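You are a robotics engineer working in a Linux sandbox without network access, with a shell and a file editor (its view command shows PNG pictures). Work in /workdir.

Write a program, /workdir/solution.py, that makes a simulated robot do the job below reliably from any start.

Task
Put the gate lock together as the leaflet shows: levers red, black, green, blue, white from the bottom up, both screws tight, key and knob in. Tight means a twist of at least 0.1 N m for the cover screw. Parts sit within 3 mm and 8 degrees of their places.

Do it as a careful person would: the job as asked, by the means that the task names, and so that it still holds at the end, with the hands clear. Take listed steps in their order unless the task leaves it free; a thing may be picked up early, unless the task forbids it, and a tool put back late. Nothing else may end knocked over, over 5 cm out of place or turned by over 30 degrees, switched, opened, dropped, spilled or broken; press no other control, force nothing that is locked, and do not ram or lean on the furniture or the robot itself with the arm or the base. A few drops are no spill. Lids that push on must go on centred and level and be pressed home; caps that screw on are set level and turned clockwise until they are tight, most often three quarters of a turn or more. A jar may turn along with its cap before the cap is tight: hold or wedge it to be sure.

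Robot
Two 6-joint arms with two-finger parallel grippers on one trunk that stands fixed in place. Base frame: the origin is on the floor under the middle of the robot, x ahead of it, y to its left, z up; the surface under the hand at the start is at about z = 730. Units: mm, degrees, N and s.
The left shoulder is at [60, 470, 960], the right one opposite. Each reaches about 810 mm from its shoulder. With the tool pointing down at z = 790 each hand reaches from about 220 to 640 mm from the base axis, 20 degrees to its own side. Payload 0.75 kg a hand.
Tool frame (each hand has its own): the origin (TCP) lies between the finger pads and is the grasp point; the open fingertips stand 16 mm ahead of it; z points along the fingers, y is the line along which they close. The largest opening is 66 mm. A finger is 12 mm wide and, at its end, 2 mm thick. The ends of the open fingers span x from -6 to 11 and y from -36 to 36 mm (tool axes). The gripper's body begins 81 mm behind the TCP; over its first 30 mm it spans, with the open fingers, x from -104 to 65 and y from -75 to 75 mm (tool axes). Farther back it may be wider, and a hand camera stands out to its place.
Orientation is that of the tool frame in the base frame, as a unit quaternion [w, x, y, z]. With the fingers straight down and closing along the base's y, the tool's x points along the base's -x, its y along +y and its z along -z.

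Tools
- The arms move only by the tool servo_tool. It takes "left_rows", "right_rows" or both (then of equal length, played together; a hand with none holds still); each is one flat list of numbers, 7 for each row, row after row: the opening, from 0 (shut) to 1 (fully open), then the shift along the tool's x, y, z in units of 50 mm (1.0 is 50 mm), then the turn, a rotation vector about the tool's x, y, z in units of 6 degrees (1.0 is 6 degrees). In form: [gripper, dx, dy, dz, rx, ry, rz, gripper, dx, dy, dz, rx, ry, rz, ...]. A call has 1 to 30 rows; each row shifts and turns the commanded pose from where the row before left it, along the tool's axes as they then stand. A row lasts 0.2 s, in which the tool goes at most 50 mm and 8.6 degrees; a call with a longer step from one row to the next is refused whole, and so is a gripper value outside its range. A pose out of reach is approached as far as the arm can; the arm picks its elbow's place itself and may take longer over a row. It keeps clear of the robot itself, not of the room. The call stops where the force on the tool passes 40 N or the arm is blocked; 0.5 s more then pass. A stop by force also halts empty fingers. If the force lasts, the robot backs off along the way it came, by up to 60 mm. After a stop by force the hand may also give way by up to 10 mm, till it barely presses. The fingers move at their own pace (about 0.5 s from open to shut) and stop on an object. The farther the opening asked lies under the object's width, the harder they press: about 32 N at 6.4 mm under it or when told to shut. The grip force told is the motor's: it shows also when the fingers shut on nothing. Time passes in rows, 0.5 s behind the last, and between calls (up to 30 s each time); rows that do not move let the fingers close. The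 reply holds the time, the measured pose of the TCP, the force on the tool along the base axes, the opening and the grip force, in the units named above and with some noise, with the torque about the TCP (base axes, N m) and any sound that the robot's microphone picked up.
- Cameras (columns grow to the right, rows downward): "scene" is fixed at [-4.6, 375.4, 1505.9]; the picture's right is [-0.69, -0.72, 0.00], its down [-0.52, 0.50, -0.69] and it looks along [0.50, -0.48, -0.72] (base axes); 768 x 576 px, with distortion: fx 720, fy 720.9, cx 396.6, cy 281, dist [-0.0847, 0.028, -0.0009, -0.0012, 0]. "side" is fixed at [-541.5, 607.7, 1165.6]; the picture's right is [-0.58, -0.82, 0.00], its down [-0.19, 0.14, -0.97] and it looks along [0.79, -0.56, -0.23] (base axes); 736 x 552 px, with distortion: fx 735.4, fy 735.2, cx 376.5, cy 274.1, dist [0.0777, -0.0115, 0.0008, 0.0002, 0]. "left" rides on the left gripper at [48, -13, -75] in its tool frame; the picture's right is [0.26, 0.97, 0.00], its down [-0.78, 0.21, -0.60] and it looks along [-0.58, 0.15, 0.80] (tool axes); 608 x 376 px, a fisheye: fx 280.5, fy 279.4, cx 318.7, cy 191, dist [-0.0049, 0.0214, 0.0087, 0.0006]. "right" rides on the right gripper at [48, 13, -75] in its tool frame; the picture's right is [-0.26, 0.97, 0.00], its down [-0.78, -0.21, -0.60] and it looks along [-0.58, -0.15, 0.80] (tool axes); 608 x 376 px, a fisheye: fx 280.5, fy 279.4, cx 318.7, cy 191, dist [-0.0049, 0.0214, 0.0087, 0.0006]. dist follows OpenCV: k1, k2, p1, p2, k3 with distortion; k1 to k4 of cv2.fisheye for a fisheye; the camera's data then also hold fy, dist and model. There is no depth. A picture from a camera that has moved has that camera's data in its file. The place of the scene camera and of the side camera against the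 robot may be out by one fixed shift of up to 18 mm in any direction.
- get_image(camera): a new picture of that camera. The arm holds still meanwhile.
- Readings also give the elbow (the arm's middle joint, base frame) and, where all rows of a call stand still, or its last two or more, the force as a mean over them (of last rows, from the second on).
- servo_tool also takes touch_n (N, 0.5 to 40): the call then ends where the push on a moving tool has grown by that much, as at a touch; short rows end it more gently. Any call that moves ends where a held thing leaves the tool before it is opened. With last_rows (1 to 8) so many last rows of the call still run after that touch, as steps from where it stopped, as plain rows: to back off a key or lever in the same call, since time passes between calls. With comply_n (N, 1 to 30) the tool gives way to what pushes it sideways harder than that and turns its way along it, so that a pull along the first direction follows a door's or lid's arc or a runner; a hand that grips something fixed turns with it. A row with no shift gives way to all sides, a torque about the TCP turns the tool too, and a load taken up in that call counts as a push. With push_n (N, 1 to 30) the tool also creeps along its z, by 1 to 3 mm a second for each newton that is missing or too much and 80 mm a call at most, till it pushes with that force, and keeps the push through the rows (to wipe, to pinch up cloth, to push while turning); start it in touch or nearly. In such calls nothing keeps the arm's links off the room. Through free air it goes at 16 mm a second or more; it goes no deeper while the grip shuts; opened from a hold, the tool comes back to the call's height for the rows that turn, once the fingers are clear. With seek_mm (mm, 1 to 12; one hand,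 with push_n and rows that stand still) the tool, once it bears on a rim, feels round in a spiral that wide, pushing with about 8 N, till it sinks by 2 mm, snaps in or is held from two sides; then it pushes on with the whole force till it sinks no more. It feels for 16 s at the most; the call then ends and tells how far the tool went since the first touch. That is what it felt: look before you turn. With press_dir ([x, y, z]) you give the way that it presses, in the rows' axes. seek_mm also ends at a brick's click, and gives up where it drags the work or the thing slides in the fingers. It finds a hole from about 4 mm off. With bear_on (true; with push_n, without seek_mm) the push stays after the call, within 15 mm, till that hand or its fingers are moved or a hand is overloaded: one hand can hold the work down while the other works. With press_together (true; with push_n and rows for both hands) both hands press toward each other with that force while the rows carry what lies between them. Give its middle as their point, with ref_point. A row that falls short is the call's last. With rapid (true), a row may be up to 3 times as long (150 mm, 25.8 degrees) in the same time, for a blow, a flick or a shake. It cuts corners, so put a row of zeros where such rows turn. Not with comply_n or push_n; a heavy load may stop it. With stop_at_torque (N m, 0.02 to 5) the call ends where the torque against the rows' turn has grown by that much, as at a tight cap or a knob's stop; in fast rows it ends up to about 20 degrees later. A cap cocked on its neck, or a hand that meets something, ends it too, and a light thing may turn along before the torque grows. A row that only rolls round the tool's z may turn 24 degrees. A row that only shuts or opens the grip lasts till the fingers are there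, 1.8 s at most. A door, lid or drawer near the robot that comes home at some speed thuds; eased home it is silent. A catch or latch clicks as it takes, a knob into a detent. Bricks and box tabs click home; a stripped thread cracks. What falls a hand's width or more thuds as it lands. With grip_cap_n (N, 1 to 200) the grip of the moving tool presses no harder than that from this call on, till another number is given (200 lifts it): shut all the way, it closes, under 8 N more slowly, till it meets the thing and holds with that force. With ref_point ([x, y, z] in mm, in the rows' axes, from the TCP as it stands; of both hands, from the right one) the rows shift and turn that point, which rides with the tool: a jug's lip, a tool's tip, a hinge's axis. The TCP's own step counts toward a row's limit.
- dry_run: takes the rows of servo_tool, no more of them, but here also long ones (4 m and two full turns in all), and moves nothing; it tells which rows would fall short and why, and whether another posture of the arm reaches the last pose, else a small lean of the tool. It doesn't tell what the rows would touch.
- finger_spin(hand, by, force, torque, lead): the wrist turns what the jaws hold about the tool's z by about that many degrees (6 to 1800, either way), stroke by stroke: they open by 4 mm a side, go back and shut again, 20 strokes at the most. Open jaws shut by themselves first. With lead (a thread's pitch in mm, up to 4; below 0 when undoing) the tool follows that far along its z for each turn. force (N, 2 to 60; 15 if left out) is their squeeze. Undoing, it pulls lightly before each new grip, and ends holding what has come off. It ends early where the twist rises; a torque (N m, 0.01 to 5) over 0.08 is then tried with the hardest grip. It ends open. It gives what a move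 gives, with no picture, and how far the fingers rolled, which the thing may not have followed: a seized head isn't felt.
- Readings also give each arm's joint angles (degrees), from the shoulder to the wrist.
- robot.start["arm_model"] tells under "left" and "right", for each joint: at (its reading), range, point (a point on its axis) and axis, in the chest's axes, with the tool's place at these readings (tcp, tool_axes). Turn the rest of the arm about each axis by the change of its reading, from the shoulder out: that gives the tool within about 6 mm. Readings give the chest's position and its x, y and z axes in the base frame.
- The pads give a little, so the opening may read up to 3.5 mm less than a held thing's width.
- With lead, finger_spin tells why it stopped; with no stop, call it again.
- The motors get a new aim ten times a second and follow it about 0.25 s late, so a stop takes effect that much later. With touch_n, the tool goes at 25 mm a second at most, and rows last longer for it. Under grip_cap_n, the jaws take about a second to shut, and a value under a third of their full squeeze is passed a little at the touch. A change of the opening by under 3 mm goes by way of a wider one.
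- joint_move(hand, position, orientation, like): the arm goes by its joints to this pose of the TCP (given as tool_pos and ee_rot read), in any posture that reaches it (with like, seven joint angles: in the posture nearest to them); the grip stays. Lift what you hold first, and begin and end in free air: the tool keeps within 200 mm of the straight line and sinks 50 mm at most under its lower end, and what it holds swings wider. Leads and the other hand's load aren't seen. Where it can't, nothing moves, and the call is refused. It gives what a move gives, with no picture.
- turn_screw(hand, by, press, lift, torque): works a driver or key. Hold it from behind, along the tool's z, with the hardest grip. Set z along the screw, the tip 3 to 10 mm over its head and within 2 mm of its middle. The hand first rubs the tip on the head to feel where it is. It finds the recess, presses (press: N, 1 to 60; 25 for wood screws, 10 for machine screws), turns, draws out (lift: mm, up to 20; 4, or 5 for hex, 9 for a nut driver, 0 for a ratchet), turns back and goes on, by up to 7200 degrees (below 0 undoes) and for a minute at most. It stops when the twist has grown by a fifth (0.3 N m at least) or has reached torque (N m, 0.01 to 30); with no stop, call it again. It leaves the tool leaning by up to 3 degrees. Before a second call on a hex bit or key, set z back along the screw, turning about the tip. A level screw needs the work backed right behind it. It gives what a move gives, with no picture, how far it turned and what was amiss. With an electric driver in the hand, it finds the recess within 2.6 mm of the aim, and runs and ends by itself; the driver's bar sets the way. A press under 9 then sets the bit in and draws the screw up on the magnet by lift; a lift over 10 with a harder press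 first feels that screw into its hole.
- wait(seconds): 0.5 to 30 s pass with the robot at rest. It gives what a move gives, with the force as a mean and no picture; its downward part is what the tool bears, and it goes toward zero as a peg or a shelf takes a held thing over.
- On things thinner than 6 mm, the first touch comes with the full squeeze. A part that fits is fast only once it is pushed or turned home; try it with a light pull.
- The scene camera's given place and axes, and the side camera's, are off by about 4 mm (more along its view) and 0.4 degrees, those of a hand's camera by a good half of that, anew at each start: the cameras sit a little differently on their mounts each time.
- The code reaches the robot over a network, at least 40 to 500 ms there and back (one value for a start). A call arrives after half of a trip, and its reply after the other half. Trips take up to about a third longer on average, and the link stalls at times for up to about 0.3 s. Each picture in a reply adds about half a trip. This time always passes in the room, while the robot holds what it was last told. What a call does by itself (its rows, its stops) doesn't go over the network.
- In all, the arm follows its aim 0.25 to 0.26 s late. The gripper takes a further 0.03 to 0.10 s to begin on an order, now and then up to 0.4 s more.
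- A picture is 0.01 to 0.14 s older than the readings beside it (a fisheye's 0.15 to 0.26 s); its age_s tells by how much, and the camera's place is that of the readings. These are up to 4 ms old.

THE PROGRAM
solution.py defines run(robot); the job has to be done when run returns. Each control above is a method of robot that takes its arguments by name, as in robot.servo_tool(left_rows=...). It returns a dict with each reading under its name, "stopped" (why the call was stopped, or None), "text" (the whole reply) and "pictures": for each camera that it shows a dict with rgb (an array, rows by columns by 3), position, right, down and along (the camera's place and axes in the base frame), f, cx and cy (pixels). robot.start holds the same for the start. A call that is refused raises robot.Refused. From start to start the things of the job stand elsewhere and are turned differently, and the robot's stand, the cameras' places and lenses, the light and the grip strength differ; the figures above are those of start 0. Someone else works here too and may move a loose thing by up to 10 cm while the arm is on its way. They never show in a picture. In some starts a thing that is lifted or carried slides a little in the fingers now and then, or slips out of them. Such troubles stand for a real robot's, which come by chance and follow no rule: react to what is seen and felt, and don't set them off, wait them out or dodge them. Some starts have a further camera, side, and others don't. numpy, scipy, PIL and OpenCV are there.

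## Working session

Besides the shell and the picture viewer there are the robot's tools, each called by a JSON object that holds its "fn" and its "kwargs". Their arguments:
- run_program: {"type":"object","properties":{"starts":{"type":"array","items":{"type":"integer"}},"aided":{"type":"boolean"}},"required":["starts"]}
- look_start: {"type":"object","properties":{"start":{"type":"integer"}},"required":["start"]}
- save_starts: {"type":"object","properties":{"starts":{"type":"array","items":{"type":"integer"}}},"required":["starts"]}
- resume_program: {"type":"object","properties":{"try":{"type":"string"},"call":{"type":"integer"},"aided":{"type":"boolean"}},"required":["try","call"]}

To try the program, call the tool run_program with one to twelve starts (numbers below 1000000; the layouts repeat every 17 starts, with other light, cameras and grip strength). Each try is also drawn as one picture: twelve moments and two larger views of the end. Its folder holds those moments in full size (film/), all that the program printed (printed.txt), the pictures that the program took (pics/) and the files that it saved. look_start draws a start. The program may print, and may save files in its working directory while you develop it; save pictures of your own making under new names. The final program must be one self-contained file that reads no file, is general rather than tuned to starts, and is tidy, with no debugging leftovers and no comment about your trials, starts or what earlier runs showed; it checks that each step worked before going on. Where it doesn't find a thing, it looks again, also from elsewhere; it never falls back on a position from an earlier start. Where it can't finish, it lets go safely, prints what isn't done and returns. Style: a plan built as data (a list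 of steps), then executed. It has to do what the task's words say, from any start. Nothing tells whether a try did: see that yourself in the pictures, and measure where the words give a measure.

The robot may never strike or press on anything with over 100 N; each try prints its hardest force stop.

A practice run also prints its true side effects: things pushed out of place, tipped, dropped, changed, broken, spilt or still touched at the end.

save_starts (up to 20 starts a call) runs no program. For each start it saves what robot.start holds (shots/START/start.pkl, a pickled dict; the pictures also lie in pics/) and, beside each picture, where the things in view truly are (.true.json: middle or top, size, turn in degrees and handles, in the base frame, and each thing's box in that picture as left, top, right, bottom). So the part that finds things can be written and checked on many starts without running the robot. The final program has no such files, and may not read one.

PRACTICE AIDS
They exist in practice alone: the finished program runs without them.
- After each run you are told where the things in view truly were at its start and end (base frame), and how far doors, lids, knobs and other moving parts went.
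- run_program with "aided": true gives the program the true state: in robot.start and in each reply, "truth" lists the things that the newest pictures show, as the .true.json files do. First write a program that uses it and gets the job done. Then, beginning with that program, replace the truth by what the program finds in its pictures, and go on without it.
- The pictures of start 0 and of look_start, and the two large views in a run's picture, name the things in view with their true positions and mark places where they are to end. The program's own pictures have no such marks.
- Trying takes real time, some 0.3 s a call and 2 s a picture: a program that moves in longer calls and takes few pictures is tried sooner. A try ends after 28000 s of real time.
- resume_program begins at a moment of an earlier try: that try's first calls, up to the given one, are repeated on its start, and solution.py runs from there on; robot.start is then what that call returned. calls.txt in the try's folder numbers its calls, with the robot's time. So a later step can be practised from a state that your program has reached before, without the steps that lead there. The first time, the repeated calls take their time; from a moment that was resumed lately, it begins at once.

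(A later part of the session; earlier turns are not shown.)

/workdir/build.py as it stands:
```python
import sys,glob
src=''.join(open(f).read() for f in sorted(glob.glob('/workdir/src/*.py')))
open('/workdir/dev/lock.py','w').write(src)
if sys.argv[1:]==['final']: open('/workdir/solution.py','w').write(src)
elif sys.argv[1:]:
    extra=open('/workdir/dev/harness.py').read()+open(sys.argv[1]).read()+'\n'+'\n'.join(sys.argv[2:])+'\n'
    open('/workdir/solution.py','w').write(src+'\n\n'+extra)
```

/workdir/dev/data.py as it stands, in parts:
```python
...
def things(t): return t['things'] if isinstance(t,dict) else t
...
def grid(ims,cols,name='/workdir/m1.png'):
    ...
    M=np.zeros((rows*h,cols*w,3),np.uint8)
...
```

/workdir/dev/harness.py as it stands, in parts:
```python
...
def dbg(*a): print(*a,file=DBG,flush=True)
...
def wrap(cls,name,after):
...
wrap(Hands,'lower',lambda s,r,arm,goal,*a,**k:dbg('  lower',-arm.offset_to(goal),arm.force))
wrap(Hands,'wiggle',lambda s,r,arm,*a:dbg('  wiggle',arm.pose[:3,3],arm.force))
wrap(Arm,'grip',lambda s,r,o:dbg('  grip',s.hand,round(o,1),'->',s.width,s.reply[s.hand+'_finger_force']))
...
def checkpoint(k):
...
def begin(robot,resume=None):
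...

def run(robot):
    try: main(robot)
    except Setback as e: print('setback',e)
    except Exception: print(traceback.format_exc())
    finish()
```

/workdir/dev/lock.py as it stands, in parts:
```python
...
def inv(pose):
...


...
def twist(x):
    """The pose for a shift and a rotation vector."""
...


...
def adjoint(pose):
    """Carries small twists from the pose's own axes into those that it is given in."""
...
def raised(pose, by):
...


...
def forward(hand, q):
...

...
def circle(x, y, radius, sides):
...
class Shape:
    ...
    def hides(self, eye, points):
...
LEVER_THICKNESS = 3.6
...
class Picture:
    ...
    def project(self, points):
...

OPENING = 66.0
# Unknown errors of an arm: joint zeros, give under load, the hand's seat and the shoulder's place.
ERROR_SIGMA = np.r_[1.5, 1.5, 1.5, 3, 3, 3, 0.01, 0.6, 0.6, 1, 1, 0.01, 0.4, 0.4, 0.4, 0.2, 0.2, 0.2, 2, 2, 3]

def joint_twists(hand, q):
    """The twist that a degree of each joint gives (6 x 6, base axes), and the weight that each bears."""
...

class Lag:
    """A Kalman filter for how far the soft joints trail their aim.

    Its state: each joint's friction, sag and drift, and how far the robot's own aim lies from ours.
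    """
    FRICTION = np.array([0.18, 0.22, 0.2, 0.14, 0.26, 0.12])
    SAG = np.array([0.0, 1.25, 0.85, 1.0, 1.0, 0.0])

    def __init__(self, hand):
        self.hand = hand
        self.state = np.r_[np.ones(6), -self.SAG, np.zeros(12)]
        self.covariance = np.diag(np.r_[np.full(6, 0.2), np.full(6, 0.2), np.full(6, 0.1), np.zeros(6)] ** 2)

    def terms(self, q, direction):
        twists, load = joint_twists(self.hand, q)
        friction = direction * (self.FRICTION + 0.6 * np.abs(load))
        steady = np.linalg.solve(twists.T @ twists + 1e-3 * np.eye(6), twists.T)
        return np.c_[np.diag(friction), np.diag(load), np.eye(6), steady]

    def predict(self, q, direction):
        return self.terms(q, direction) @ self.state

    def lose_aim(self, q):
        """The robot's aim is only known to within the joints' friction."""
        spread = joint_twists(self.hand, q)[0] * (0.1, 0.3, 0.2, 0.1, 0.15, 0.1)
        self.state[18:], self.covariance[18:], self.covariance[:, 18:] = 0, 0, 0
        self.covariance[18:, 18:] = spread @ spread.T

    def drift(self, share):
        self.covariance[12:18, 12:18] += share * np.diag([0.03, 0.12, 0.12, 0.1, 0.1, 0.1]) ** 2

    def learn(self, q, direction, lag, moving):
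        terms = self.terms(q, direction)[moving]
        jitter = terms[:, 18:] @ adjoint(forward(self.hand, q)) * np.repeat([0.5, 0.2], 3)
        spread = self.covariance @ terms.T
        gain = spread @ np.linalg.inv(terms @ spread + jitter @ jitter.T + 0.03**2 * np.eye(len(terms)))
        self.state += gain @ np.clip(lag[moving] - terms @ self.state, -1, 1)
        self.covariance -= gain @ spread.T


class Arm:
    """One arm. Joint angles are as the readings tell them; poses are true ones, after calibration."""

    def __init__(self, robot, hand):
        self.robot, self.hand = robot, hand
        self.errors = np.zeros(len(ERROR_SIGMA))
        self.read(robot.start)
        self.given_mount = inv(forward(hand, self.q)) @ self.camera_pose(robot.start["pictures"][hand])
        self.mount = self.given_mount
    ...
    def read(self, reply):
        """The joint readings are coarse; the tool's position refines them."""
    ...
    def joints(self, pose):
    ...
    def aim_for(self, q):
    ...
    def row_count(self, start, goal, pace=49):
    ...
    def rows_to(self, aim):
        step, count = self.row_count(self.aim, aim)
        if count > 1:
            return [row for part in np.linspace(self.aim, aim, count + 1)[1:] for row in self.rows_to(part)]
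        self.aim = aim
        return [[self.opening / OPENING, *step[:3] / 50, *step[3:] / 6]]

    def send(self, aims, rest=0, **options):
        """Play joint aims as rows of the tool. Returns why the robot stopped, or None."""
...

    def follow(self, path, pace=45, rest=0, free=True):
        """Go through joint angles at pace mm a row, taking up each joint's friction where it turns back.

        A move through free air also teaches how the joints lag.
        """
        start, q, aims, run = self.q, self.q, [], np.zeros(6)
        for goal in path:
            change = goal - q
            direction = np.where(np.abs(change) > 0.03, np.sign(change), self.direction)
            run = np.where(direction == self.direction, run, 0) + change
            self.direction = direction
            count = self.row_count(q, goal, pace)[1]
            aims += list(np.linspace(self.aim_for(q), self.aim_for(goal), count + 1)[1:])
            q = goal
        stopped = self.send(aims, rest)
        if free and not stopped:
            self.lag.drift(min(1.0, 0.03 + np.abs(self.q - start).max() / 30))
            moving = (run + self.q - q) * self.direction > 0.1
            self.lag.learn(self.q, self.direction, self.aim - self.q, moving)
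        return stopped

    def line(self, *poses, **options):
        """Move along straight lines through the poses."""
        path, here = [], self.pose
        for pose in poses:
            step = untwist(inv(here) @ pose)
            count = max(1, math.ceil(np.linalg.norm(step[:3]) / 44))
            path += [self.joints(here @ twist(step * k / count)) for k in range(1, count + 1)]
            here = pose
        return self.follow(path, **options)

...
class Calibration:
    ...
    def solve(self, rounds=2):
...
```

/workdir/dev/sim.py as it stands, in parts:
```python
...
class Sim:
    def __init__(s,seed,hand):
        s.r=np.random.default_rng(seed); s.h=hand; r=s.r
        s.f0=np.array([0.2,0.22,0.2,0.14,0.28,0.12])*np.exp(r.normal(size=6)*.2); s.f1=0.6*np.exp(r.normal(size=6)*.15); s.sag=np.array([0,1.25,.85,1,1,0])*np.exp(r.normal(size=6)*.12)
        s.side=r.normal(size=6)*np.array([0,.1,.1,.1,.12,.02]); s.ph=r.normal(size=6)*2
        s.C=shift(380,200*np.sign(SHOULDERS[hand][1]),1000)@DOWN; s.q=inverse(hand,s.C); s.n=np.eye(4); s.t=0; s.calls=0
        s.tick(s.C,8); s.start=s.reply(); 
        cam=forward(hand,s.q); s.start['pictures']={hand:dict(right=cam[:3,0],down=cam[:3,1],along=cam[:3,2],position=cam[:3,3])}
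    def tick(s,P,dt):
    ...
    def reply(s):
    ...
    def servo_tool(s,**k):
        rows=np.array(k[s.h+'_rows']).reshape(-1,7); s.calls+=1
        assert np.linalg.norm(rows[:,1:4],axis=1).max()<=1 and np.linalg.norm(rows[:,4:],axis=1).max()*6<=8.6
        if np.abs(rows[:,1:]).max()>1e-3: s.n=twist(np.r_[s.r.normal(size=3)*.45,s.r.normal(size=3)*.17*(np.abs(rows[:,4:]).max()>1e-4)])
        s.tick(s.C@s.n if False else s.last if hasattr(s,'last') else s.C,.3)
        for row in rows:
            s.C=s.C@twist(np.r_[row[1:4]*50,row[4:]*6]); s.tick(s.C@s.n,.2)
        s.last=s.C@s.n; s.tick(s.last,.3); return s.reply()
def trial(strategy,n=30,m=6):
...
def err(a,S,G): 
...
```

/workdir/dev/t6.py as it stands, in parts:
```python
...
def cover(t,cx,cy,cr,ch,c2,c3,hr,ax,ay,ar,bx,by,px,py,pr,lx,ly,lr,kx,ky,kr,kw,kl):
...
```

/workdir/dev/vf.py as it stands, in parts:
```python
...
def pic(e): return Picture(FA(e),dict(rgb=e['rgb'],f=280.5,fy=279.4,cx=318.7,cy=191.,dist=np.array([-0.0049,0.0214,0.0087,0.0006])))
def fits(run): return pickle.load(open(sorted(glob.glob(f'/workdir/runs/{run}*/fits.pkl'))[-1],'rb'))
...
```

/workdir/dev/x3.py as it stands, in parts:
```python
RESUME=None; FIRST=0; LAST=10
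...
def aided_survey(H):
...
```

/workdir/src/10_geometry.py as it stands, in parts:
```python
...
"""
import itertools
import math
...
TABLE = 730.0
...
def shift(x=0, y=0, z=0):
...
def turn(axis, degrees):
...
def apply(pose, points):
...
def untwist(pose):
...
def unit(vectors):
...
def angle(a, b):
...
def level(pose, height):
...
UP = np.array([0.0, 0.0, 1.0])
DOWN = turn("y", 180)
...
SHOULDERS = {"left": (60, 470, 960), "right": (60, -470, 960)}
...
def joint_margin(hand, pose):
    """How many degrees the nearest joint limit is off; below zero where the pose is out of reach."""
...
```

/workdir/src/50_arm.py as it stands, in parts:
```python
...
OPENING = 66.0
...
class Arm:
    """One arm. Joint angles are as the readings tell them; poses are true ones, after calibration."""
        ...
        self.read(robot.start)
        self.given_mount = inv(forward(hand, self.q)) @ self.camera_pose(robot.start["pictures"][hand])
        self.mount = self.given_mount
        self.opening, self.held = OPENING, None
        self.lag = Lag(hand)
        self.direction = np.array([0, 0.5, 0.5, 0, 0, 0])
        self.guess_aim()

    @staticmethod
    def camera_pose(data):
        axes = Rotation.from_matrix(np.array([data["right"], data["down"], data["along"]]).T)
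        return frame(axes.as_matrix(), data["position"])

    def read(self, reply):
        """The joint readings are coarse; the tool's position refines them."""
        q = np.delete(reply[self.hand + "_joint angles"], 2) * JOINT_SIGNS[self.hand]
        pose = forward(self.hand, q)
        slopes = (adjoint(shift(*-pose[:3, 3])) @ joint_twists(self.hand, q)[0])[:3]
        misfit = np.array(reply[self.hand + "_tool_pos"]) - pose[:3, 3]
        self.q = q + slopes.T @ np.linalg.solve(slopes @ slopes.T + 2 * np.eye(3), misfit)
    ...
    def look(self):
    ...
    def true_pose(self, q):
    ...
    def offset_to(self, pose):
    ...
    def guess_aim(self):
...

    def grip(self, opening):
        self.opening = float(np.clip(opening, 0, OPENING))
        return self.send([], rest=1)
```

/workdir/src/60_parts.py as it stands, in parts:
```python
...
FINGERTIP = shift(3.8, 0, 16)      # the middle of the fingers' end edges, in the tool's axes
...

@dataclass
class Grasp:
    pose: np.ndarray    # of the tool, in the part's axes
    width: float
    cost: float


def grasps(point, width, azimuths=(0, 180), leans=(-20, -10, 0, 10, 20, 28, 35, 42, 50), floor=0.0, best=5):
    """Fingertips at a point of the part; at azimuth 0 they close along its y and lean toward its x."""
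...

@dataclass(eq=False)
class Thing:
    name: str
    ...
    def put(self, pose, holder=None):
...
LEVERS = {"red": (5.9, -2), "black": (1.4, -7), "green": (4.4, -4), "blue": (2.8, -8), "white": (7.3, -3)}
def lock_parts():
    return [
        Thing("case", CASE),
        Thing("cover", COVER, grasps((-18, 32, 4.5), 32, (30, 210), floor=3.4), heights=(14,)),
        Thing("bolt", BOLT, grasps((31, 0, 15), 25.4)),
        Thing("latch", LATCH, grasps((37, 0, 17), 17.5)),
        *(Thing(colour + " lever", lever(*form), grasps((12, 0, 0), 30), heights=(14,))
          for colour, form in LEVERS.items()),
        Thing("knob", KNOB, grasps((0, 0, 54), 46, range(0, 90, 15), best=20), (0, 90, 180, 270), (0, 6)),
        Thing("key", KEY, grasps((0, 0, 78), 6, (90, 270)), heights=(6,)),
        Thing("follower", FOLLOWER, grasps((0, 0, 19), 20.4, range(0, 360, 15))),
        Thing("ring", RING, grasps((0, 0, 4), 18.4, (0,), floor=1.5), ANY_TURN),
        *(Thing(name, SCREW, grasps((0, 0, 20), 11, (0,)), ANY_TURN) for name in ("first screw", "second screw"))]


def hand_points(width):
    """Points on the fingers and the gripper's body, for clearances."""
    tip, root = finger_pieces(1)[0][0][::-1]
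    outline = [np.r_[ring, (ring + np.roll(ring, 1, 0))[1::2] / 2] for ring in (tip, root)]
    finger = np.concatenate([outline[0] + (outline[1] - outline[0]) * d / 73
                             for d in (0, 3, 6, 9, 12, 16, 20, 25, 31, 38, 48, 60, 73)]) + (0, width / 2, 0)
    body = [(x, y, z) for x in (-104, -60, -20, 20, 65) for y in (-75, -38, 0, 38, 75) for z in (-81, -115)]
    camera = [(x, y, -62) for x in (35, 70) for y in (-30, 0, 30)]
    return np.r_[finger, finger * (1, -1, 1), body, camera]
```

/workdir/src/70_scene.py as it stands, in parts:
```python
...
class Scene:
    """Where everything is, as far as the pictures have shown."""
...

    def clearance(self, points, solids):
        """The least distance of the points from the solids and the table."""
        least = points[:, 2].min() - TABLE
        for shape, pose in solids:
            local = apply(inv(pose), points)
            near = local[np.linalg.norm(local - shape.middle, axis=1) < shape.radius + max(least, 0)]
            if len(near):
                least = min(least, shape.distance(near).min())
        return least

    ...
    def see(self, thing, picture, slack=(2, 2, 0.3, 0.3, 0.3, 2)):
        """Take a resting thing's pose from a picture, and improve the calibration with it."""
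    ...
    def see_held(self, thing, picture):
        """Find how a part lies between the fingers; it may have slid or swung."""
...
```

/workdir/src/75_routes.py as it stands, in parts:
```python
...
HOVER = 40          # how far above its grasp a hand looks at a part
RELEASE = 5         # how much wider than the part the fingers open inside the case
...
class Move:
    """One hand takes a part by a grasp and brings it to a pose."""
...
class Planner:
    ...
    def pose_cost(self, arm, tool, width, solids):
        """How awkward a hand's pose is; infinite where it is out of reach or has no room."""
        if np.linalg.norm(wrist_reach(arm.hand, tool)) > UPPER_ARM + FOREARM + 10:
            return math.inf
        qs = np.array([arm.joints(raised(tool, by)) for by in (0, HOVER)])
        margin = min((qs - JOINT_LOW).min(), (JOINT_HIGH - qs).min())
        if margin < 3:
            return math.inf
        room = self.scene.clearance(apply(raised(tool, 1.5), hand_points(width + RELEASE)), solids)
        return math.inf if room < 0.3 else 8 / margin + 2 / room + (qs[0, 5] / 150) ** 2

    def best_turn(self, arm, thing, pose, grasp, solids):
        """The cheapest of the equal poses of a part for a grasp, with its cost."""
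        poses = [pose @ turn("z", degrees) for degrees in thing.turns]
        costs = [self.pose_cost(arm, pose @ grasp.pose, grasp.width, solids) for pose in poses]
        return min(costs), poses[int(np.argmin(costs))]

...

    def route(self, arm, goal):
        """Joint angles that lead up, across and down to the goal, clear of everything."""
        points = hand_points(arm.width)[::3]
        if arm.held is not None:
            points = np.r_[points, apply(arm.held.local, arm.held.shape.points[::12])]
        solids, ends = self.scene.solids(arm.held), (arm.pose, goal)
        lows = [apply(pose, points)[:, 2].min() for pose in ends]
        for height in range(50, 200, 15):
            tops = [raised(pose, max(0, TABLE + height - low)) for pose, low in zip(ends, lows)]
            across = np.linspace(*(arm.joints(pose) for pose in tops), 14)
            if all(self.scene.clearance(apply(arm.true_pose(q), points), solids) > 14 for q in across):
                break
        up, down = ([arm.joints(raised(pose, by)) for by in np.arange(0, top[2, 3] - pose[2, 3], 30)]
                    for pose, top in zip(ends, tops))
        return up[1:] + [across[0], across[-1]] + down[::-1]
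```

```bash
cd /workdir; python3 - <<'EOF'
p='/workdir/src/50_arm.py'; s=open(p).read()
a=s.index('class Lag:'); b=s.index('class Arm:')
s=s[:a]+'''class Lag:
    """A Kalman filter for how far the soft joints trail their aim.

    Its state: each joint's friction and sag, and the twist by which the robot's own aim lies off ours.
    """
    FRICTION = np.array([0.17, 0.21, 0.16, 0.1, 0.19, 0.09])
    LOADED_FRICTION = np.array([0.0, 0.57, 0.48, 0.4, 0.45, 0.0])
    SAG = np.array([0.0, 1.2, 0.75, 1.0, 1.0, 0.0])
    JITTER = np.repeat([0.5, 0.1], 3)

    def __init__(self, hand):
        self.hand = hand
        self.state = np.r_[np.ones(6), -self.SAG, np.zeros(6)]
        self.covariance = np.diag(np.repeat([0.15, 0.15, 0], 6) ** 2)

    def terms(self, q, direction):
        twists, load = joint_twists(self.hand, q)
        friction = direction * (self.FRICTION + self.LOADED_FRICTION * np.abs(load))
        steady = np.linalg.solve(twists.T @ twists + 1e-3 * np.eye(6), twists.T)
        return np.c_[np.diag(friction), np.diag(load), steady]

    def predict(self, q, direction):
        return self.terms(q, direction) @ self.state

    def lose_aim(self, q):
        """The robot's aim is only known to within the joints' friction."""
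        spread = joint_twists(self.hand, q)[0] * (0.15, 0.4, 0.3, 0.1, 0.15, 0.1)
        self.state[12:], self.covariance[12:], self.covariance[:, 12:] = 0, 0, 0
        self.covariance[12:, 12:] = spread @ spread.T

    def wander(self, pose, sigma):
        spread = adjoint(pose) * sigma
        self.covariance[12:, 12:] += spread @ spread.T

    def learn(self, q, direction, lag):
        """From the joints that were meant to move."""
        terms, lag = self.terms(q, direction)[direction != 0], lag[direction != 0]
        jitter = terms[:, 12:] @ adjoint(forward(self.hand, q)) * self.JITTER
        spread = self.covariance @ terms.T
        gain = spread @ np.linalg.inv(terms @ spread + jitter @ jitter.T + 0.03**2 * np.eye(len(terms)))
        self.state += gain @ np.clip(lag - terms @ self.state, -2, 2)
        self.covariance -= gain @ spread.T


'''+s[b:]
s=s.replace('''        self.aim = aim
        return [[self.opening''','''        self.aim = aim
        self.lag.wander(forward(self.hand, aim), np.repeat([math.hypot(0.27, np.linalg.norm(step[:3]) / 90), 0.04], 3))
        return [[self.opening''')
a=s.index('    def follow(self'); b=s.index('    def line(self')
s=s[:a]+'''    def follow(self, path, pace=45, rest=0, free=True):
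        """Go through joint angles at pace mm a row, taking up each joint's friction where it turns back.

        A move through free air also teaches how the joints lag.
        """
        q, aims, run = self.q, [], np.zeros(6)
        for goal in path:
            change = goal - q
            self.direction = np.sign(change) * (np.abs(change) > STILL)
            run = np.where(run * change > 0, run, 0) + change
            count = self.row_count(q, goal, pace)[1]
            aims += list(np.linspace(self.aim_for(q), self.aim_for(goal), count + 1)[1:])
            q = goal
        stopped = self.send(aims, rest)
        if free and not stopped:
            stuck = (run + self.q - q) * self.direction < 0.03
            self.lag.learn(self.q, self.direction, self.aim - self.q + STUCK * stuck * self.direction)
        return stopped

'''+s[b:]
s=s.replace("OPENING = 66.0\n","OPENING = 66.0\nSTILL, STUCK = np.array([0.04, 0.03, 0.06, 0.06, 0.03, 0.1]), 0.05\n")
open(p,'w').write(s)
p='/workdir/dev/sim.py'; s=open(p).read()
s=s.replace("s.f0=np.array([0.2,0.22,0.2,0.14,0.28,0.12])*np.exp(r.normal(size=6)*.2); s.f1=0.6*np.exp(r.normal(size=6)*.15); s.sag=np.array([0,1.25,.85,1,1,0])*np.exp(r.normal(size=6)*.12)","k=np.exp(r.normal(size=6)*.15); s.f0=Lag.FRICTION*k; s.f1=Lag.LOADED_FRICTION*k; s.sag=Lag.SAG*np.exp(r.normal(size=6)*.12)")
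s=s.replace("[0,.1,.1,.1,.12,.02]","[0,.05,.05,.05,.06,.02]").replace("*.17*(np","*.09*(np")
s=s.replace("s.C=s.C@twist(np.r_[row[1:4]*50,row[4:]*6]);","s.C=s.C@twist(np.r_[row[1:4]*50,row[4:]*6]+(np.abs(row[1:]).max()>0)*s.r.normal(size=6)*np.repeat([np.hypot(.27,.55*np.linalg.norm(row[1:4])),.04],3));")
open(p,'w').write(s)
EOF
python3 build.py; cd dev; cat > sim2.py <<'EOF'
from sim import *
import lock
def mk(h,n):
    def st(a,S,G,r):
        a.follow([a.joints(raised(G,80)),a.joints(raised(G,n*h))],rest=1); E=[err(a,S,raised(G,n*h))]
        S.tick(S.last,1.5); a.q=S.q.copy()
        for j in range(n-1,-1,-1):
            a.line(raised(G,h*j)); E.append(err(a,S,raised(G,h*j)))
        a.line(raised(G,60))
        return np.array(E).T
    return st
if __name__=='__main__':
  for still,stuck,h in ((1,.05,5),(1,.05,3),(1,.1,5),(2,.05,5),(.3,.05,5)):
    lock.STILL=np.array([0.04, 0.03, 0.06, 0.06, 0.03, 0.1])*still; lock.STUCK=stuck
    o=trial(mk(h,5),20); print(still,stuck,h,'rms\n',np.sqrt((o**2).mean(0)))
EOF
time OMP_NUM_THREADS=1 python3 sim2.py
```

```text
1 0.05 5 rms
 [[1.81 1.02 0.81 0.68 0.7  0.77]
 [1.63 1.24 0.64 0.55 0.46 0.54]
 [1.77 1.42 1.12 1.09 0.97 1.36]]
1 0.05 3 rms
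 [[1.87 1.04 0.76 0.7  0.8  0.77]
 [1.68 1.26 0.62 0.45 0.47 0.53]
 [1.72 1.35 1.07 1.12 1.07 1.3 ]]
1 0.1 5 rms
 [[1.75 1.02 0.78 0.65 0.77 0.71]
 [1.66 1.27 0.65 0.56 0.48 0.44]
 [1.72 1.37 0.99 1.04 1.08 1.22]]
2 0.05 5 rms
 [[1.76 1.03 0.78 0.75 0.73 0.83]
 [1.7  1.27 0.55 0.52 0.52 0.55]
 [1.73 1.36 1.06 1.2  1.12 1.3 ]]
0.3 0.05 5 rms
 [[1.72 1.01 0.8  0.69 0.65 0.79]
 [1.68 1.32 0.63 0.57 0.62 0.57]
 [1.81 1.41 1.03 1.05 0.97 1.32]]
real	0m26.795s
user	0m26.647s
sys	0m0.072s
```

```bash
cd /workdir; python3 - <<'EOF'
p='/workdir/src/50_arm.py'; s=open(p).read()
s=s.replace("STILL, STUCK = np.array([0.04, 0.03, 0.06, 0.06, 0.03, 0.1]), 0.05\n","STILL = np.array([0.04, 0.03, 0.06, 0.06, 0.03, 0.1])      # smaller turns of the joints aren't attempted\n").replace("STUCK * stuck","0.08 * stuck")
s=s.replace('''    def grip(self, opening):''','''    def press(self, force, rows, **options):
        """Creep straight down, about 2 mm a row, pushing no harder than the force."""
        start, lower = forward(self.hand, self.q), self.joints(raised(self.pose, -10))
        down = unit(forward(self.hand, lower)[:3, 3] - start[:3, 3])
        self.direction = np.sign(lower - self.q) * (np.abs(lower - self.q) > 0.3)
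        stopped = self.send([], rows, push_n=force, press_dir=(down @ start[:3, :3]).tolist(), **options)
        self.guess_aim()
        return stopped

    def grip(self, opening):''')
open(p,'w').write(s)

p='/workdir/src/60_parts.py'; s=open(p).read()
s=s.replace("grasps((12, 0, 0), 30)","grasps((12, 0, -1), 30, floor=-0.8)")
open(p,'w').write(s)

p='/workdir/src/75_routes.py'; s=open(p).read()
a=s.index('    def best_turn'); b=s.index('    def route')
s=s[:a]+'''    def holds(self, thing, pose, choices=None):
        """For each hand and grasp that can hold a part at a pose: the cost, and the best of its equal poses."""
        solids, found = self.scene.solids(thing), {}
        poses = [pose @ turn("z", degrees) for degrees in thing.turns]
        for arm, grasp in choices or itertools.product(self.scene.arms, thing.grasps):
            costs = [self.pose_cost(arm, pose @ grasp.pose, grasp.width, solids) for pose in poses]
            if min(costs) < math.inf:
                found[arm, grasp] = min(costs) + grasp.cost / 2, poses[int(np.argmin(costs))]
        return dict(sorted(found.items(), key=lambda item: item[1][0]))

    @staticmethod
    def join(starts, goals):
        moves = [Move(*key, start, goals[key][1], cost + goals[key][0])
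                 for key, (cost, start) in starts.items() if key in goals]
        return min(moves, key=lambda move: move.cost, default=None)

    def free_spots(self, thing):
        """Level poses of a part on the bare table, roomy ones between the arms first."""
        solids, spots = self.scene.solids(thing), []
        outline = thing.shape.points[::max(1, len(thing.shape.points) // 40)] * (1, 1, 0)
        for x, y, yaw in itertools.product(range(280, 580, 30), range(-270, 271, 30),
                                           range(0, 360 // len(thing.turns), 45)):
            pose = shift(x, y, TABLE) @ turn("z", yaw) @ shift(*-thing.shape.middle[:2])
            room = self.scene.clearance(apply(pose, outline) + 8 * UP, solids, 45)
            if room > 18:
                spots.append((math.hypot(x - 360, 1.5 * y) - 4 * room, pose))
        return [pose for _, pose in sorted(spots, key=lambda spot: spot[0])]

    def next_move(self, thing, goal):
        """The move to the goal, or to a spot from which the part can be taken up in a better way."""
        starts, goals = self.holds(thing, thing.pose), self.holds(thing, goal)
        best = self.join(starts, goals)
        if not starts or not goals or best and best.cost < 8:
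            return best
        least = best.cost - 4 if best else math.inf
        for count, spot in enumerate(self.free_spots(thing)):
            if best and count > 60:
                break
            first = self.join(starts, self.holds(thing, spot, list(starts)[:5]))
            second = first and self.join(self.holds(thing, spot, list(goals)[:5]), goals)
            if second and first.cost + second.cost < least:
                best, least = first, first.cost + second.cost
                best.final = False
        return best

'''+s[b:]
s=s.replace("    cost: float\n","    cost: float\n    final: bool = True\n")
s=s.replace("room = self.scene.clearance(apply(raised(tool, 1.5), hand_points(width + RELEASE)), solids)\n","""points = apply(raised(tool, 1.5), hand_points(width + RELEASE))
        room = self.scene.clearance(points, solids, 10) if points[:, 2].min() > TABLE else 0
""")
s=s.replace("self.scene.clearance(apply(arm.true_pose(q), points), solids) > 14","self.scene.clearance(apply(arm.true_pose(q), points), solids, 15) > 14")
open(p,'w').write(s)
p='/workdir/src/70_scene.py'; s=open(p).read()
s=s.replace('''    def clearance(self, points, solids):
        """The least distance of the points from the solids and the table."""
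        least = points[:, 2].min() - TABLE
''','''    @staticmethod
    def clearance(points, solids, least):
        """The distance of the points from the solids, where it is less than the least so far."""
''')
open(p,'w').write(s)
p='/workdir/src/60_parts.py'; s=open(p).read()
s=s.replace("@dataclass\nclass Grasp","@dataclass(eq=False)\nclass Grasp").replace("def hand_points","@functools.cache\ndef hand_points")
open(p,'w').write(s)
p='/workdir/src/10_geometry.py'; s=open(p).read()
s=s.replace("import itertools","import functools\nimport itertools")
open(p,'w').write(s)
EOF
cat > src/80_skills.py <<'EOF'


# ---------------------------------------------------------------- skills

PARKING = {"left": shift(330, 440, 930) @ DOWN, "right": shift(330, -500, 930) @ DOWN}


class Setback(Exception):
    """A step didn't work this time."""


class Hands:
    """Looking, picking and placing, each checked."""

    def __init__(self, robot):
        self.robot = robot
        self.arms = {hand: Arm(robot, hand) for hand in SHOULDERS}
        self.scene = Scene(list(self.arms.values()))
        self.planner = Planner(self.scene)

    def check(self, stopped):
        if stopped:
            raise Setback(stopped)

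    def park(self, arm):
        if np.linalg.norm(arm.offset_to(PARKING[arm.hand])) > 60:
            self.check(arm.follow(self.planner.route(arm, PARKING[arm.hand])))

    def travel(self, arm, goal):
        for other in self.scene.arms:
            if other is not arm:
                self.park(other)
        self.check(arm.follow(self.planner.route(arm, goal), rest=1))

    def approach(self, arm, goal, heights):
        """Come down through free air in steps, each making up for what the one before left."""
        for height in heights:
            self.check(arm.line(raised(goal, height)))

    def lower(self, arm, goal):
        """Go down in short steps. Returns how far above the goal something held the hand up."""
        left = -arm.offset_to(goal)[2]
        for height in np.linspace(left, -2, math.ceil((left + 2) / 6) + 1)[1:]:
            self.check(arm.line(raised(goal, height), free=False))
            left = -arm.offset_to(goal)[2]
            if left > height + 3.5:
                break
        return left

    def lift(self, arm, height):
        self.check(arm.line(raised(arm.pose, 4), raised(arm.pose, height), pace=20, rest=1))

    def reach_for(self, thing, move):
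        """Bring the open fingers around a part."""
        arm, grasp = move.arm, move.grasp
        thing.put(move.start, thing.holder)
        arm.opening = min(grasp.width + (RELEASE if thing.holder else 10), OPENING)
        self.travel(arm, raised(thing.pose @ grasp.pose, HOVER))
        if not self.scene.see(thing, arm.look(), (3, 3, 0.5, 0.5, 0.5, 3)):
            raise Setback(f"the {thing.name} isn't where it was")
        goal = thing.pose @ grasp.pose
        self.approach(arm, goal, (26, 14, 5))
        for _ in range(3):
            self.check(arm.line(goal))
            if arm.offset_to(goal)[2] > -0.8:
                return
        if arm.offset_to(goal)[2] < -2:
            self.lift(arm, HOVER)
            raise Setback(f"something holds the fingers off the {thing.name}")

    def pick(self, thing, move):
        arm, grasp = move.arm, move.grasp
        self.reach_for(thing, move)
        arm.grip(0)
        if not -4.5 < arm.width - grasp.width < 2:
            arm.grip(grasp.width + RELEASE)
            self.lift(arm, HOVER)
            raise Setback(f"the fingers missed the {thing.name}")
        thing.holder, thing.local = arm, squared_up(inv(arm.pose) @ thing.pose, grasp)
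        thing.landmark, arm.held = None, thing
        self.lift(arm, 45)
        self.look_at_held(arm)

    def look_at_held(self, arm):
        picture = arm.look()
        if not self.scene.see_held(arm.held, picture):
            raise Setback(f"the {arm.held.name} doesn't show between the fingers")
        return picture

    def let_go(self, arm, width, pose, holder=None):
        thing = arm.held
        arm.grip(width + RELEASE)
        thing.put(pose, holder)
        arm.held = None
        self.lift(arm, HOVER)

    def put_down(self, thing, move):
        """Set a part on the table, to take it up anew."""
        arm = move.arm
        self.travel(arm, raised(move.goal @ inv(thing.local), 25))
        self.look_at_held(arm)
        goal = move.goal @ inv(thing.local)
        self.approach(arm, goal, (14, 6))
        if self.lower(arm, goal) > 4:
            raise Setback(f"something lies where the {thing.name} was to be set down")
        self.let_go(arm, move.grasp.width, level(thing.pose, TABLE))

    def insert(self, thing, move, step):
        arm, base = move.arm, self.scene.things[step.base]
        seat = inv(base.pose) @ raised(move.goal, -step.drop)

        def seated():
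            return base.pose @ seat @ inv(thing.local)

        def aim():
            if not self.scene.see(base, self.look_at_held(arm)):
                raise Setback(f"the {base.name} isn't where it was")

        if step.hides_base:
            self.travel(arm, self.planner.peek(arm, raised(seated(), step.entry + 30), base))
            aim()
        self.travel(arm, raised(seated(), step.entry + 22))
        for _ in range(4):
            if not step.hides_base:
                aim()
            self.approach(arm, seated(), (step.entry + 15, step.entry + 10))
            if not step.hides_base:
                aim()
            self.approach(arm, seated(), (step.entry + 6, step.entry + 2.5))
            left = self.lower(arm, raised(seated(), step.drop))
            if left > 1.5 and step.seek:
                self.check(arm.press(4, 2, seek_mm=step.seek))
                left = self.lower(arm, raised(level_with(seated(), arm.pose), step.drop))
            if left <= 1.5:
                self.let_go(arm, move.grasp.width, base.pose @ seat, base)
                return
            self.lift(arm, step.entry + 22 - step.drop - left)
        raise Setback(f"the {thing.name} won't go in")


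def level_with(height, pose):
    """The pose, at the height of the other."""
    return raised(pose, height[2, 3] - pose[2, 3])


def squared_up(local, grasp):
    """A part's pose in the hand once the closing fingers have centred it."""
    x, _, z, _, swing, _ = untwist(inv(FINGERTIP) @ local @ grasp.pose @ FINGERTIP)
    return FINGERTIP @ twist(np.array([x, 0, z, 0, swing, 0])) @ inv(grasp.pose @ FINGERTIP)
EOF
cat >> src/75_routes.py <<'EOF'

    def peek(self, arm, pose, base):
        """A pose beside the given one from which the base shows past the part in the hand."""
        def showing(tool):
            eye, points = (tool @ arm.mount)[:3, 3], apply(base.pose, base.shape.points[::8])
            part = inv(tool @ arm.held.local)
            ahead = unit(points - eye) @ (tool @ arm.mount)[:3, 2] > 0.8
            return (ahead & ~arm.held.shape.hides(apply(part, eye), apply(part, points))).sum()

        poses = [shift(x, y) @ pose for x, y in circle(0, 0, 90, 12)]
        return max((pose for pose in poses if joint_margin(arm.hand, pose) > 3), key=showing)
EOF
cat > src/90_plan.py <<'EOF'


# ---------------------------------------------------------------- the plan

@dataclass
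class Insert:
    """Set a part into its seat, given in the axes of the case or the cover."""
    part: str
    base: str
    seat: np.ndarray
    entry: float                # how far above the seat it first meets what guides it
    drop: float = 0.0           # how far above the seat it is let go
    seek: float = 0.0           # how widely it may feel for its hole
    hides_base: bool = False

    def run(self, hands):
        thing, base = (hands.scene.things[name] for name in (self.part, self.base))
        while True:
            move = hands.planner.next_move(thing, raised(base.pose @ self.seat, self.drop))
            if move is None:
                raise Setback("no way")
            hands.pick(thing, move)
            if move.final:
                break
            hands.put_down(thing, move)
        hands.insert(thing, move, self)
        picture = move.arm.look()
        if not self.hides_base:
            hands.scene.see(base, picture)
        hands.scene.see(thing, picture, (1, 1, 1, 1, 1, 2))


PLAN = [
    Insert("bolt", "case", shift(30, -2, 4), 33),
    Insert("ring", "case", shift(2, -36, 4), 23, drop=5, seek=3),
    *(Insert(colour + " lever", "case", shift(-40, -2, 7.5 + k * LEVER_THICKNESS) @ turn("z", 1),
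             29.5 - k * LEVER_THICKNESS, drop=1) for k, colour in enumerate(LEVERS)),
    Insert("latch", "case", shift(28.8, 44.8, 4), 25, drop=9),
    Insert("follower", "case", shift(-18, 32, 0.6), 25, seek=3),
    Insert("cover", "case", shift(0, 0, 29), 8, hides_base=True),
    Insert("first screw", "cover", shift(-68, 43, -3), 5.6, seek=3),
    Insert("second screw", "cover", shift(66, -43, -3), 5.6, seek=3),
    Insert("key", "cover", shift(2, -36, -16), 18.6, seek=3),
    Insert("knob", "cover", shift(-18, 32, -19.3), 32, seek=3),
]
EOF
python3 - <<'EOF'
p='/workdir/dev/x3.py'; s=open(p).read()
a=s.index('def run(')
s=s[:a]+'''STEPS=None
def main(robot):
    H=begin(robot,RESUME)
    if not RESUME: aided_survey(H)
    STATE['log']=True
    for k in STEPS or range(FIRST,LAST):
        st=PLAN[k]; checkpoint(k); print(k,st.part,'call',STATE['calls'],'t',H.robot.t); dbg('STEP',k,st.part,STATE['calls'],H.robot.t)
        st.run(H); dbg('  seated',untwist(inv(H.scene.things[st.base].pose@st.seat)@H.scene.things[st.part].pose))
    checkpoint(99); print('end',STATE['calls'])
'''
open(p,'w').write(s)
p='/workdir/dev/harness.py'; s=open(p).read()
s=s.replace("wrap(Hands,'wiggle',lambda s,r,arm,*a:dbg('  wiggle',arm.pose[:3,3],arm.force))","""wrap(Hands,'approach',lambda s,r,arm,goal,hs:dbg('  approach',hs[-1],-arm.offset_to(raised(goal,hs[-1])),untwist(inv(goal)@arm.pose)[3:]))
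wrap(Hands,'reach_for',lambda s,r,t,m:dbg('  reach',-m.arm.offset_to(t.pose@m.grasp.pose)))
_press=Arm.press
def press(s,*a,**k):
    P=s.pose; r=_press(s,*a,**k); dbg('  press',a,k,-s.offset_to(P),s.force,[l for l in s.reply['text'].split('\\n') if not l.startswith(('left_','right_','chest','left j','right j'))]); return r
Arm.press=press
wrap(Planner,'next_move',lambda s,m,t,g:dbg('  move',m and (m.arm.hand,round(angle(m.grasp.pose[:3,2],-UP)),round(m.cost,1),m.final,m.goal[:3,3])))""")
open(p,'w').write(s)
EOF
cat dev/p1.py; python3 build.py dev/x3.py "STEPS=[1,8,9,10]"
```

```text
from util import *
NM={'screw1':'first screw','screw2':'second screw',**{c:c+' lever' for c in LV}}
def scene_for(s):
    A,P,T,TP,G=loadcal(s); sc=Scene(list(A.values()))
    for n,(sh,p) in TP.items(): sc.things[NM.get(n,n)].put(p)
    sc.things['block']=Thing('block',KEY_BLOCK,local=sc.things['key'].pose)
    sc.things['rails']=Thing('rails',RAILS,local=sc.things['white lever'].pose)
    return sc,P
if __name__=='__main__':
  for s in range(17):
    sc,P=scene_for(s); pl=Planner(sc); out=[]; t=time.process_time()
    for st in PLAN:
        th=sc.things[st.part]; goal=sc.things[st.base].pose@shift(*st.seat)
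        m=pl.direct(th,th.pose,raised(goal,st.drop))
        out.append(st.part[:4]+(':--' if m is None else f':{m.arm.hand[0]}{angle(m.grasp.pose[:3,2],-UP)*-np.sign(m.grasp.pose[2,0]+1e-9):.0f}/{m.cost:.0f}'))
        th.put(goal)
    print(s,' '.join(out),round(time.process_time()-t,1))
```

{"fn": "run_program", "kwargs": {"starts": [1], "aided": true}}

```text
start 1: the program ran to its end; ended at 201 s after 114 calls; force stops 0; side effects: lk follower is still touched; picture: runs/021_start1/film.png
truly, at the start (base frame, mm): lock case middle [408.0, -64.0, 748.0], turned -86.0 degrees; dead bolt middle [362.0, -250.0, 742.0], turned 89.0 degrees; brass ward ring middle [570.0, 152.0, 734.0], turned 164.0 degrees; red-marked lock lever middle [447.0, 190.0, 746.0], turned -90.0 degrees; black-marked lock lever middle [293.0, 190.0, 746.0], turned -90.0 degrees; green-marked lock lever middle [500.0, 190.0, 746.0], turned -90.0 degrees; blue-marked lock lever middle [345.0, 190.0, 746.0], turned -90.0 degrees; white-marked lock lever middle [394.0, 190.0, 746.0], turned -90.0 degrees; bevelled latch middle [275.0, -320.0, 742.0], turned 64.0 degrees; brass follower middle [427.0, 281.0, 743.0], turned 91.0 degrees; lock cover plate middle [516.0, -306.0, 751.0], turned -88.0 degrees; gate key middle [527.0, -33.0, 779.0], turned -92.0 degrees; brass door knob middle [556.0, -80.0, 767.0], turned 178.0 degrees; cover screw middle [269.0, 35.0, 742.0], turned -116.0 degrees; cover screw middle [254.0, 125.0, 742.0], turned -74.0 degrees; cross screwdriver middle [250.0, -108.0, 745.0], turned -95.0 degrees
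truly, at the end (base frame, mm): lock case middle [411.0, -61.0, 748.0], turned -85.0 degrees; dead bolt middle [362.0, -250.0, 742.0], turned 89.0 degrees; brass ward ring middle [376.0, -66.0, 738.0], turned 91.0 degrees; red-marked lock lever middle [447.0, 190.0, 746.0], turned -90.0 degrees; black-marked lock lever middle [293.0, 190.0, 746.0], turned -90.0 degrees; green-marked lock lever middle [500.0, 190.0, 746.0], turned -90.0 degrees; blue-marked lock lever middle [345.0, 190.0, 746.0], turned -90.0 degrees; white-marked lock lever middle [394.0, 190.0, 746.0], turned -90.0 degrees; bevelled latch middle [275.0, -320.0, 742.0], turned 64.0 degrees; brass follower middle [438.0, -42.0, 788.0], turned -87.0 degrees; lock cover plate middle [516.0, -306.0, 751.0], turned -88.0 degrees; gate key middle [527.0, -33.0, 779.0], turned -92.0 degrees; brass door knob middle [556.0, -80.0, 767.0], turned 178.0 degrees; cover screw middle [269.0, 35.0, 742.0], turned -116.0 degrees; cover screw middle [254.0, 125.0, 742.0], turned -74.0 degrees; key block middle [525.0, -83.0, 745.0], turned -92.0 degrees
1 ring call 19 t 22.5
8 follower call 43 t 56.0
setback the follower won't go in
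cpu 13
```

```bash
cd /workdir; cat runs/021_start1/dbg.txt | cut -c1-330
```

```text
cover 0.6784717744150649 [-1.61  0.03  0.55 -0.1   0.02 -0.06]
knob 0.3923091809604966 [-0.27 -1.83  0.88 -0.13 -0.16 -0.04]
key 0.5790005492416479 [-0.46 -2.05  0.69  0.08  0.12 -0.53]
follower 0.7098775909241413 [ 1.09  2.29  0.28 -0.02  0.07  0.  ]
ring 0.6949849796378147 [ 2.52 -0.54  0.01  0.02 -0.02 -0.  ]
first screw 0.49577881759216136 [ 1.95 -1.5   0.11 -0.   -0.01  0.  ]
second screw 0.585230266873352 [-0.01 -2.43 -0.01  0.02  0.02 -0.  ]
STEP 1 ring 19 22.5
  move ('left', 20, np.float64(4.2), True, array([370.91, -68.47, 739.  ]))
   #0 c22 RING 0.71/160 [-0.03  1.98  0.48  0.04 -0.24  0.29]
  approach 5 [ 2.5  -0.36  1.35] [-0.15 -0.36  0.13]
  reach [-0.09 -0.35 -0.48]
  grip left 0 -> 17.9 32.9
   #1 c29 RING 0.91/191 [-2.26  0.39  1.04 -0.28  1.02  0.2 ]
   #2 c29 RING 0.92/191 [-2.44  0.46  1.37 -0.43  0.86  0.46]
   #3 c31 RING 0.69/147 [ 0.3  -0.14 -0.68  0.04 -3.85  0.04]
   #4 c31 RING 0.71/152 [ 0.14 -0.11 -0.3  -0.26 -5.68  0.16]
   #5 c31 CASE 0.62/1011 [-1.16  2.25  0.19  0.56  0.03  0.09]
  approach 33 [ 1.8  -0.91  1.86] [-0.47 -0.29 -0.08]
   #6 c34 RING 0.67/144 [-0.16 -0.    0.35  0.05 -1.37 -0.07]
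   #7 c34 RING 0.67/141 [-0.34  0.02  0.69  0.16 -1.82 -0.25]
   #8 c34 CASE 0.61/1002 [-0.01 -0.3  -0.04  0.03  0.06  0.07]
  approach 25.5 [ 0.37 -1.14  1.07] [-0.27 -0.16  0.01]
  lower [-0.47 -1.06  0.36] [-1.3  2.5  1.8]
  grip left 23.4 -> 23.9 0.1
   #9 c43 CASE 0.63/1064 [-0.85 -0.95  0.33  0.14 -0.05 -0.14]
   #10 c43 RING 0.69/137 [-0.1   0.39  0.33  0.35 -1.05  0.06]
  seated [  0.01   0.4    0.33   0.21  -1.09 -14.94]
STEP 8 follower 43 56.0
  move ('left', 20, np.float64(3.5), True, array([435.89, -42.41, 731.1 ]))
   #11 c46 FOLLOWER 0.72/325 [ 0.96  1.35 -0.86  0.17  0.29  0.11]
  approach 5 [ 0.48 -0.8   0.65] [-0.28  0.04  0.09]
  reach [ 0.09 -0.58  0.54]
  grip left 0 -> 18.8 32.6
   #12 c54 FOLLOWER 0.52/255 [-0.46  0.46  0.42 -1.2  -2.08 -5.18]
   #13 c54 FOLLOWER 0.64/310 [-0.17  0.45 -0.21 -3.17 -1.03 -8.35]
   #14 c57 FOLLOWER 0.66/326 [ 0.73 -0.22 -1.47 -0.18  0.36 -1.06]
   #15 c57 FOLLOWER 0.66/330 [ 0.77 -0.23 -1.57 -0.26  0.36 -1.2 ]
   #16 c57 CASE 0.64/1001 [-0.2  -0.32 -0.33 -0.53  0.08 -0.17]
  approach 35 [-0.09  0.63 -2.28] [ 0.13  0.4  -0.02]
   #17 c60 FOLLOWER 0.65/325 [-0.05  0.1   0.04 -0.92 -0.26 -0.2 ]
   #18 c60 FOLLOWER 0.64/326 [-0.06  0.15  0.04 -1.31 -0.25 -0.34]
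   #19 c60 CASE 0.64/1035 [ 0.21  0.35  0.41  0.01 -0.09 -0.05]
  approach 27.5 [ 0.8   0.75 -3.44] [-0.03  0.18 -0.28]
  lower [ 0.95 -0.94  4.2 ] [-2.4  3.   5.9]
  press (4, 2) {'seek_mm': 3} [ 0.14 -3.58 -1.11] [ 3.5 -1.   5.6] ['time: 111.2', 'the left tool went since the first touch: [0.2, -3.5, -0.7]']
  lower [-0.   -0.01  3.  ] [2.  1.5 7.1]
   #20 c71 FOLLOWER 0.64/320 [-0.03  0.12 -0.41  0.14  2.96  2.41]
   #21 c71 FOLLOWER 0.64/322 [-0.01  0.08 -0.46  0.31  3.01  2.73]
   #22 c71 CASE 0.65/1080 [ 2.07 -0.04 -0.   -0.04 -0.03 -0.01]
  approach 35 [-0.36  0.26 -0.38] [-0.01 -0.15 -0.02]
   #23 c74 FOLLOWER 0.65/328 [ 0.01 -0.1  -0.13  0.31 -0.28  0.07]
   #24 c74 FOLLOWER 0.66/331 [ 0.01 -0.11 -0.14  0.37 -0.26  0.05]
   #25 c74 CASE 0.63/1024 [-0.01  1.07 -0.21 -0.02  0.02  0.12]
  approach 27.5 [-0.53  0.06 -0.98] [0.15 0.05 0.36]
  lower [ 0.14 -1.28  4.11] [-4.4  4.9  7.9]
  press (4, 2) {'seek_mm': 3} [-0.87  0.26 -0.46] [ 4.  -3.6  4. ] ['time: 139.8', 'the left tool went since the first touch: [-1.0, 0.3, -0.3]']
  lower [-0.1  -0.01  3.64] [-1.5  2.7  4.7]
   #26 c85 FOLLOWER 0.65/328 [ 0.22  0.02 -0.7  -0.04  1.56  1.4 ]
   #27 c85 FOLLOWER 0.65/329 [ 0.25 -0.02 -0.75  0.05  1.64  1.5 ]
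   #28 c85 CASE 0.62/974 [-0.54 -2.24  0.2  -0.06  0.1   0.91]
  approach 35 [-1.37 -2.5   0.61] [ 0.36 -0.35  0.37]
   #29 c88 FOLLOWER 0.64/328 [ 0.   -0.1   0.02  0.49 -0.1   0.05]
   #30 c88 FOLLOWER 0.64/326 [ 0.02 -0.11 -0.02  0.54 -0.06  0.05]
   #31 c88 CASE 0.61/995 [-0.62  0.34 -1.29 -0.01 -0.08  0.17]
  approach 27.5 [ 0.11  1.07 -0.88] [-0.19 -0.04 -0.19]
  lower [ 0.61 -1.29  5.34] [-6.3  7.   7.5]
  press (4, 2) {'seek_mm': 3} [ 3.44  2.62 -0.3 ] [-0.6 -2.8  0.6] ['time: 168.3', 'the left tool went since the first touch: [3.6, 2.5, -0.3]']
  lower [0.83 0.11 5.11] [-1.8 -1.5  3.8]
   #32 c99 FOLLOWER 0.67/346 [ 0.05 -0.05  0.03  0.81  3.17  0.04]
   #33 c99 FOLLOWER 0.67/345 [ 0.07 -0.06  0.02  0.85  3.26  0.02]
   #34 c99 CASE 0.63/927 [-1.95  3.88  1.1  -0.05  0.07 -0.4 ]
  approach 35 [-3.    0.92 -3.36] [-0.06  0.23  0.01]
   #35 c102 FOLLOWER 0.62/321 [ 0.02  0.15 -0.03 -0.76 -0.03 -0.25]
   #36 c102 FOLLOWER 0.63/321 [ 0.01  0.19 -0.03 -0.97 -0.03 -0.28]
   #37 c102 CASE 0.62/1094 [-0.56 -0.28 -0.1   0.12  0.07  0.07]
  approach 27.5 [0.66 0.15 1.3 ] [-0.17  0.01 -0.2 ]
  lower [ 1.42 -1.65  4.04] [-2.2  4.5  9.1]
  press (4, 2) {'seek_mm': 3} [ 0.59  0.94 -0.03] [0.9 1.2 0.5] ['time: 197.7', 'the left tool went since the first touch: [0.8, 0.9, -0.1]']
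  lower [ 0.45 -0.48  3.89] [-2.3  4.5  6.8]
```

```bash
cd /workdir; python3 build.py; cd dev; export OMP_NUM_THREADS=1; cat > v2.py <<'EOF'
from vf import *
def crop(e,pt,r=50,scale=4,gamma=0.55,frame_pose=None):
    p=pic(e); u=p.project(apply(e['fit'] if frame_pose is None else frame_pose,pt))
    im=cv2.getRectSubPix(p.rgb,(2*r,2*r),tuple(map(float,u)))
    im=cv2.resize(im,None,fx=scale,fy=scale,interpolation=cv2.INTER_CUBIC)
    return (255*(im/255.)**gamma).astype(np.uint8)
if __name__=='__main__':
    L=fits('021'); grid([crop(L[i],(-18,32,4),50,5) for i in (5,8,9,16,19,37)],3)
EOF
python3 v2.py
```

```text
(no output)
```

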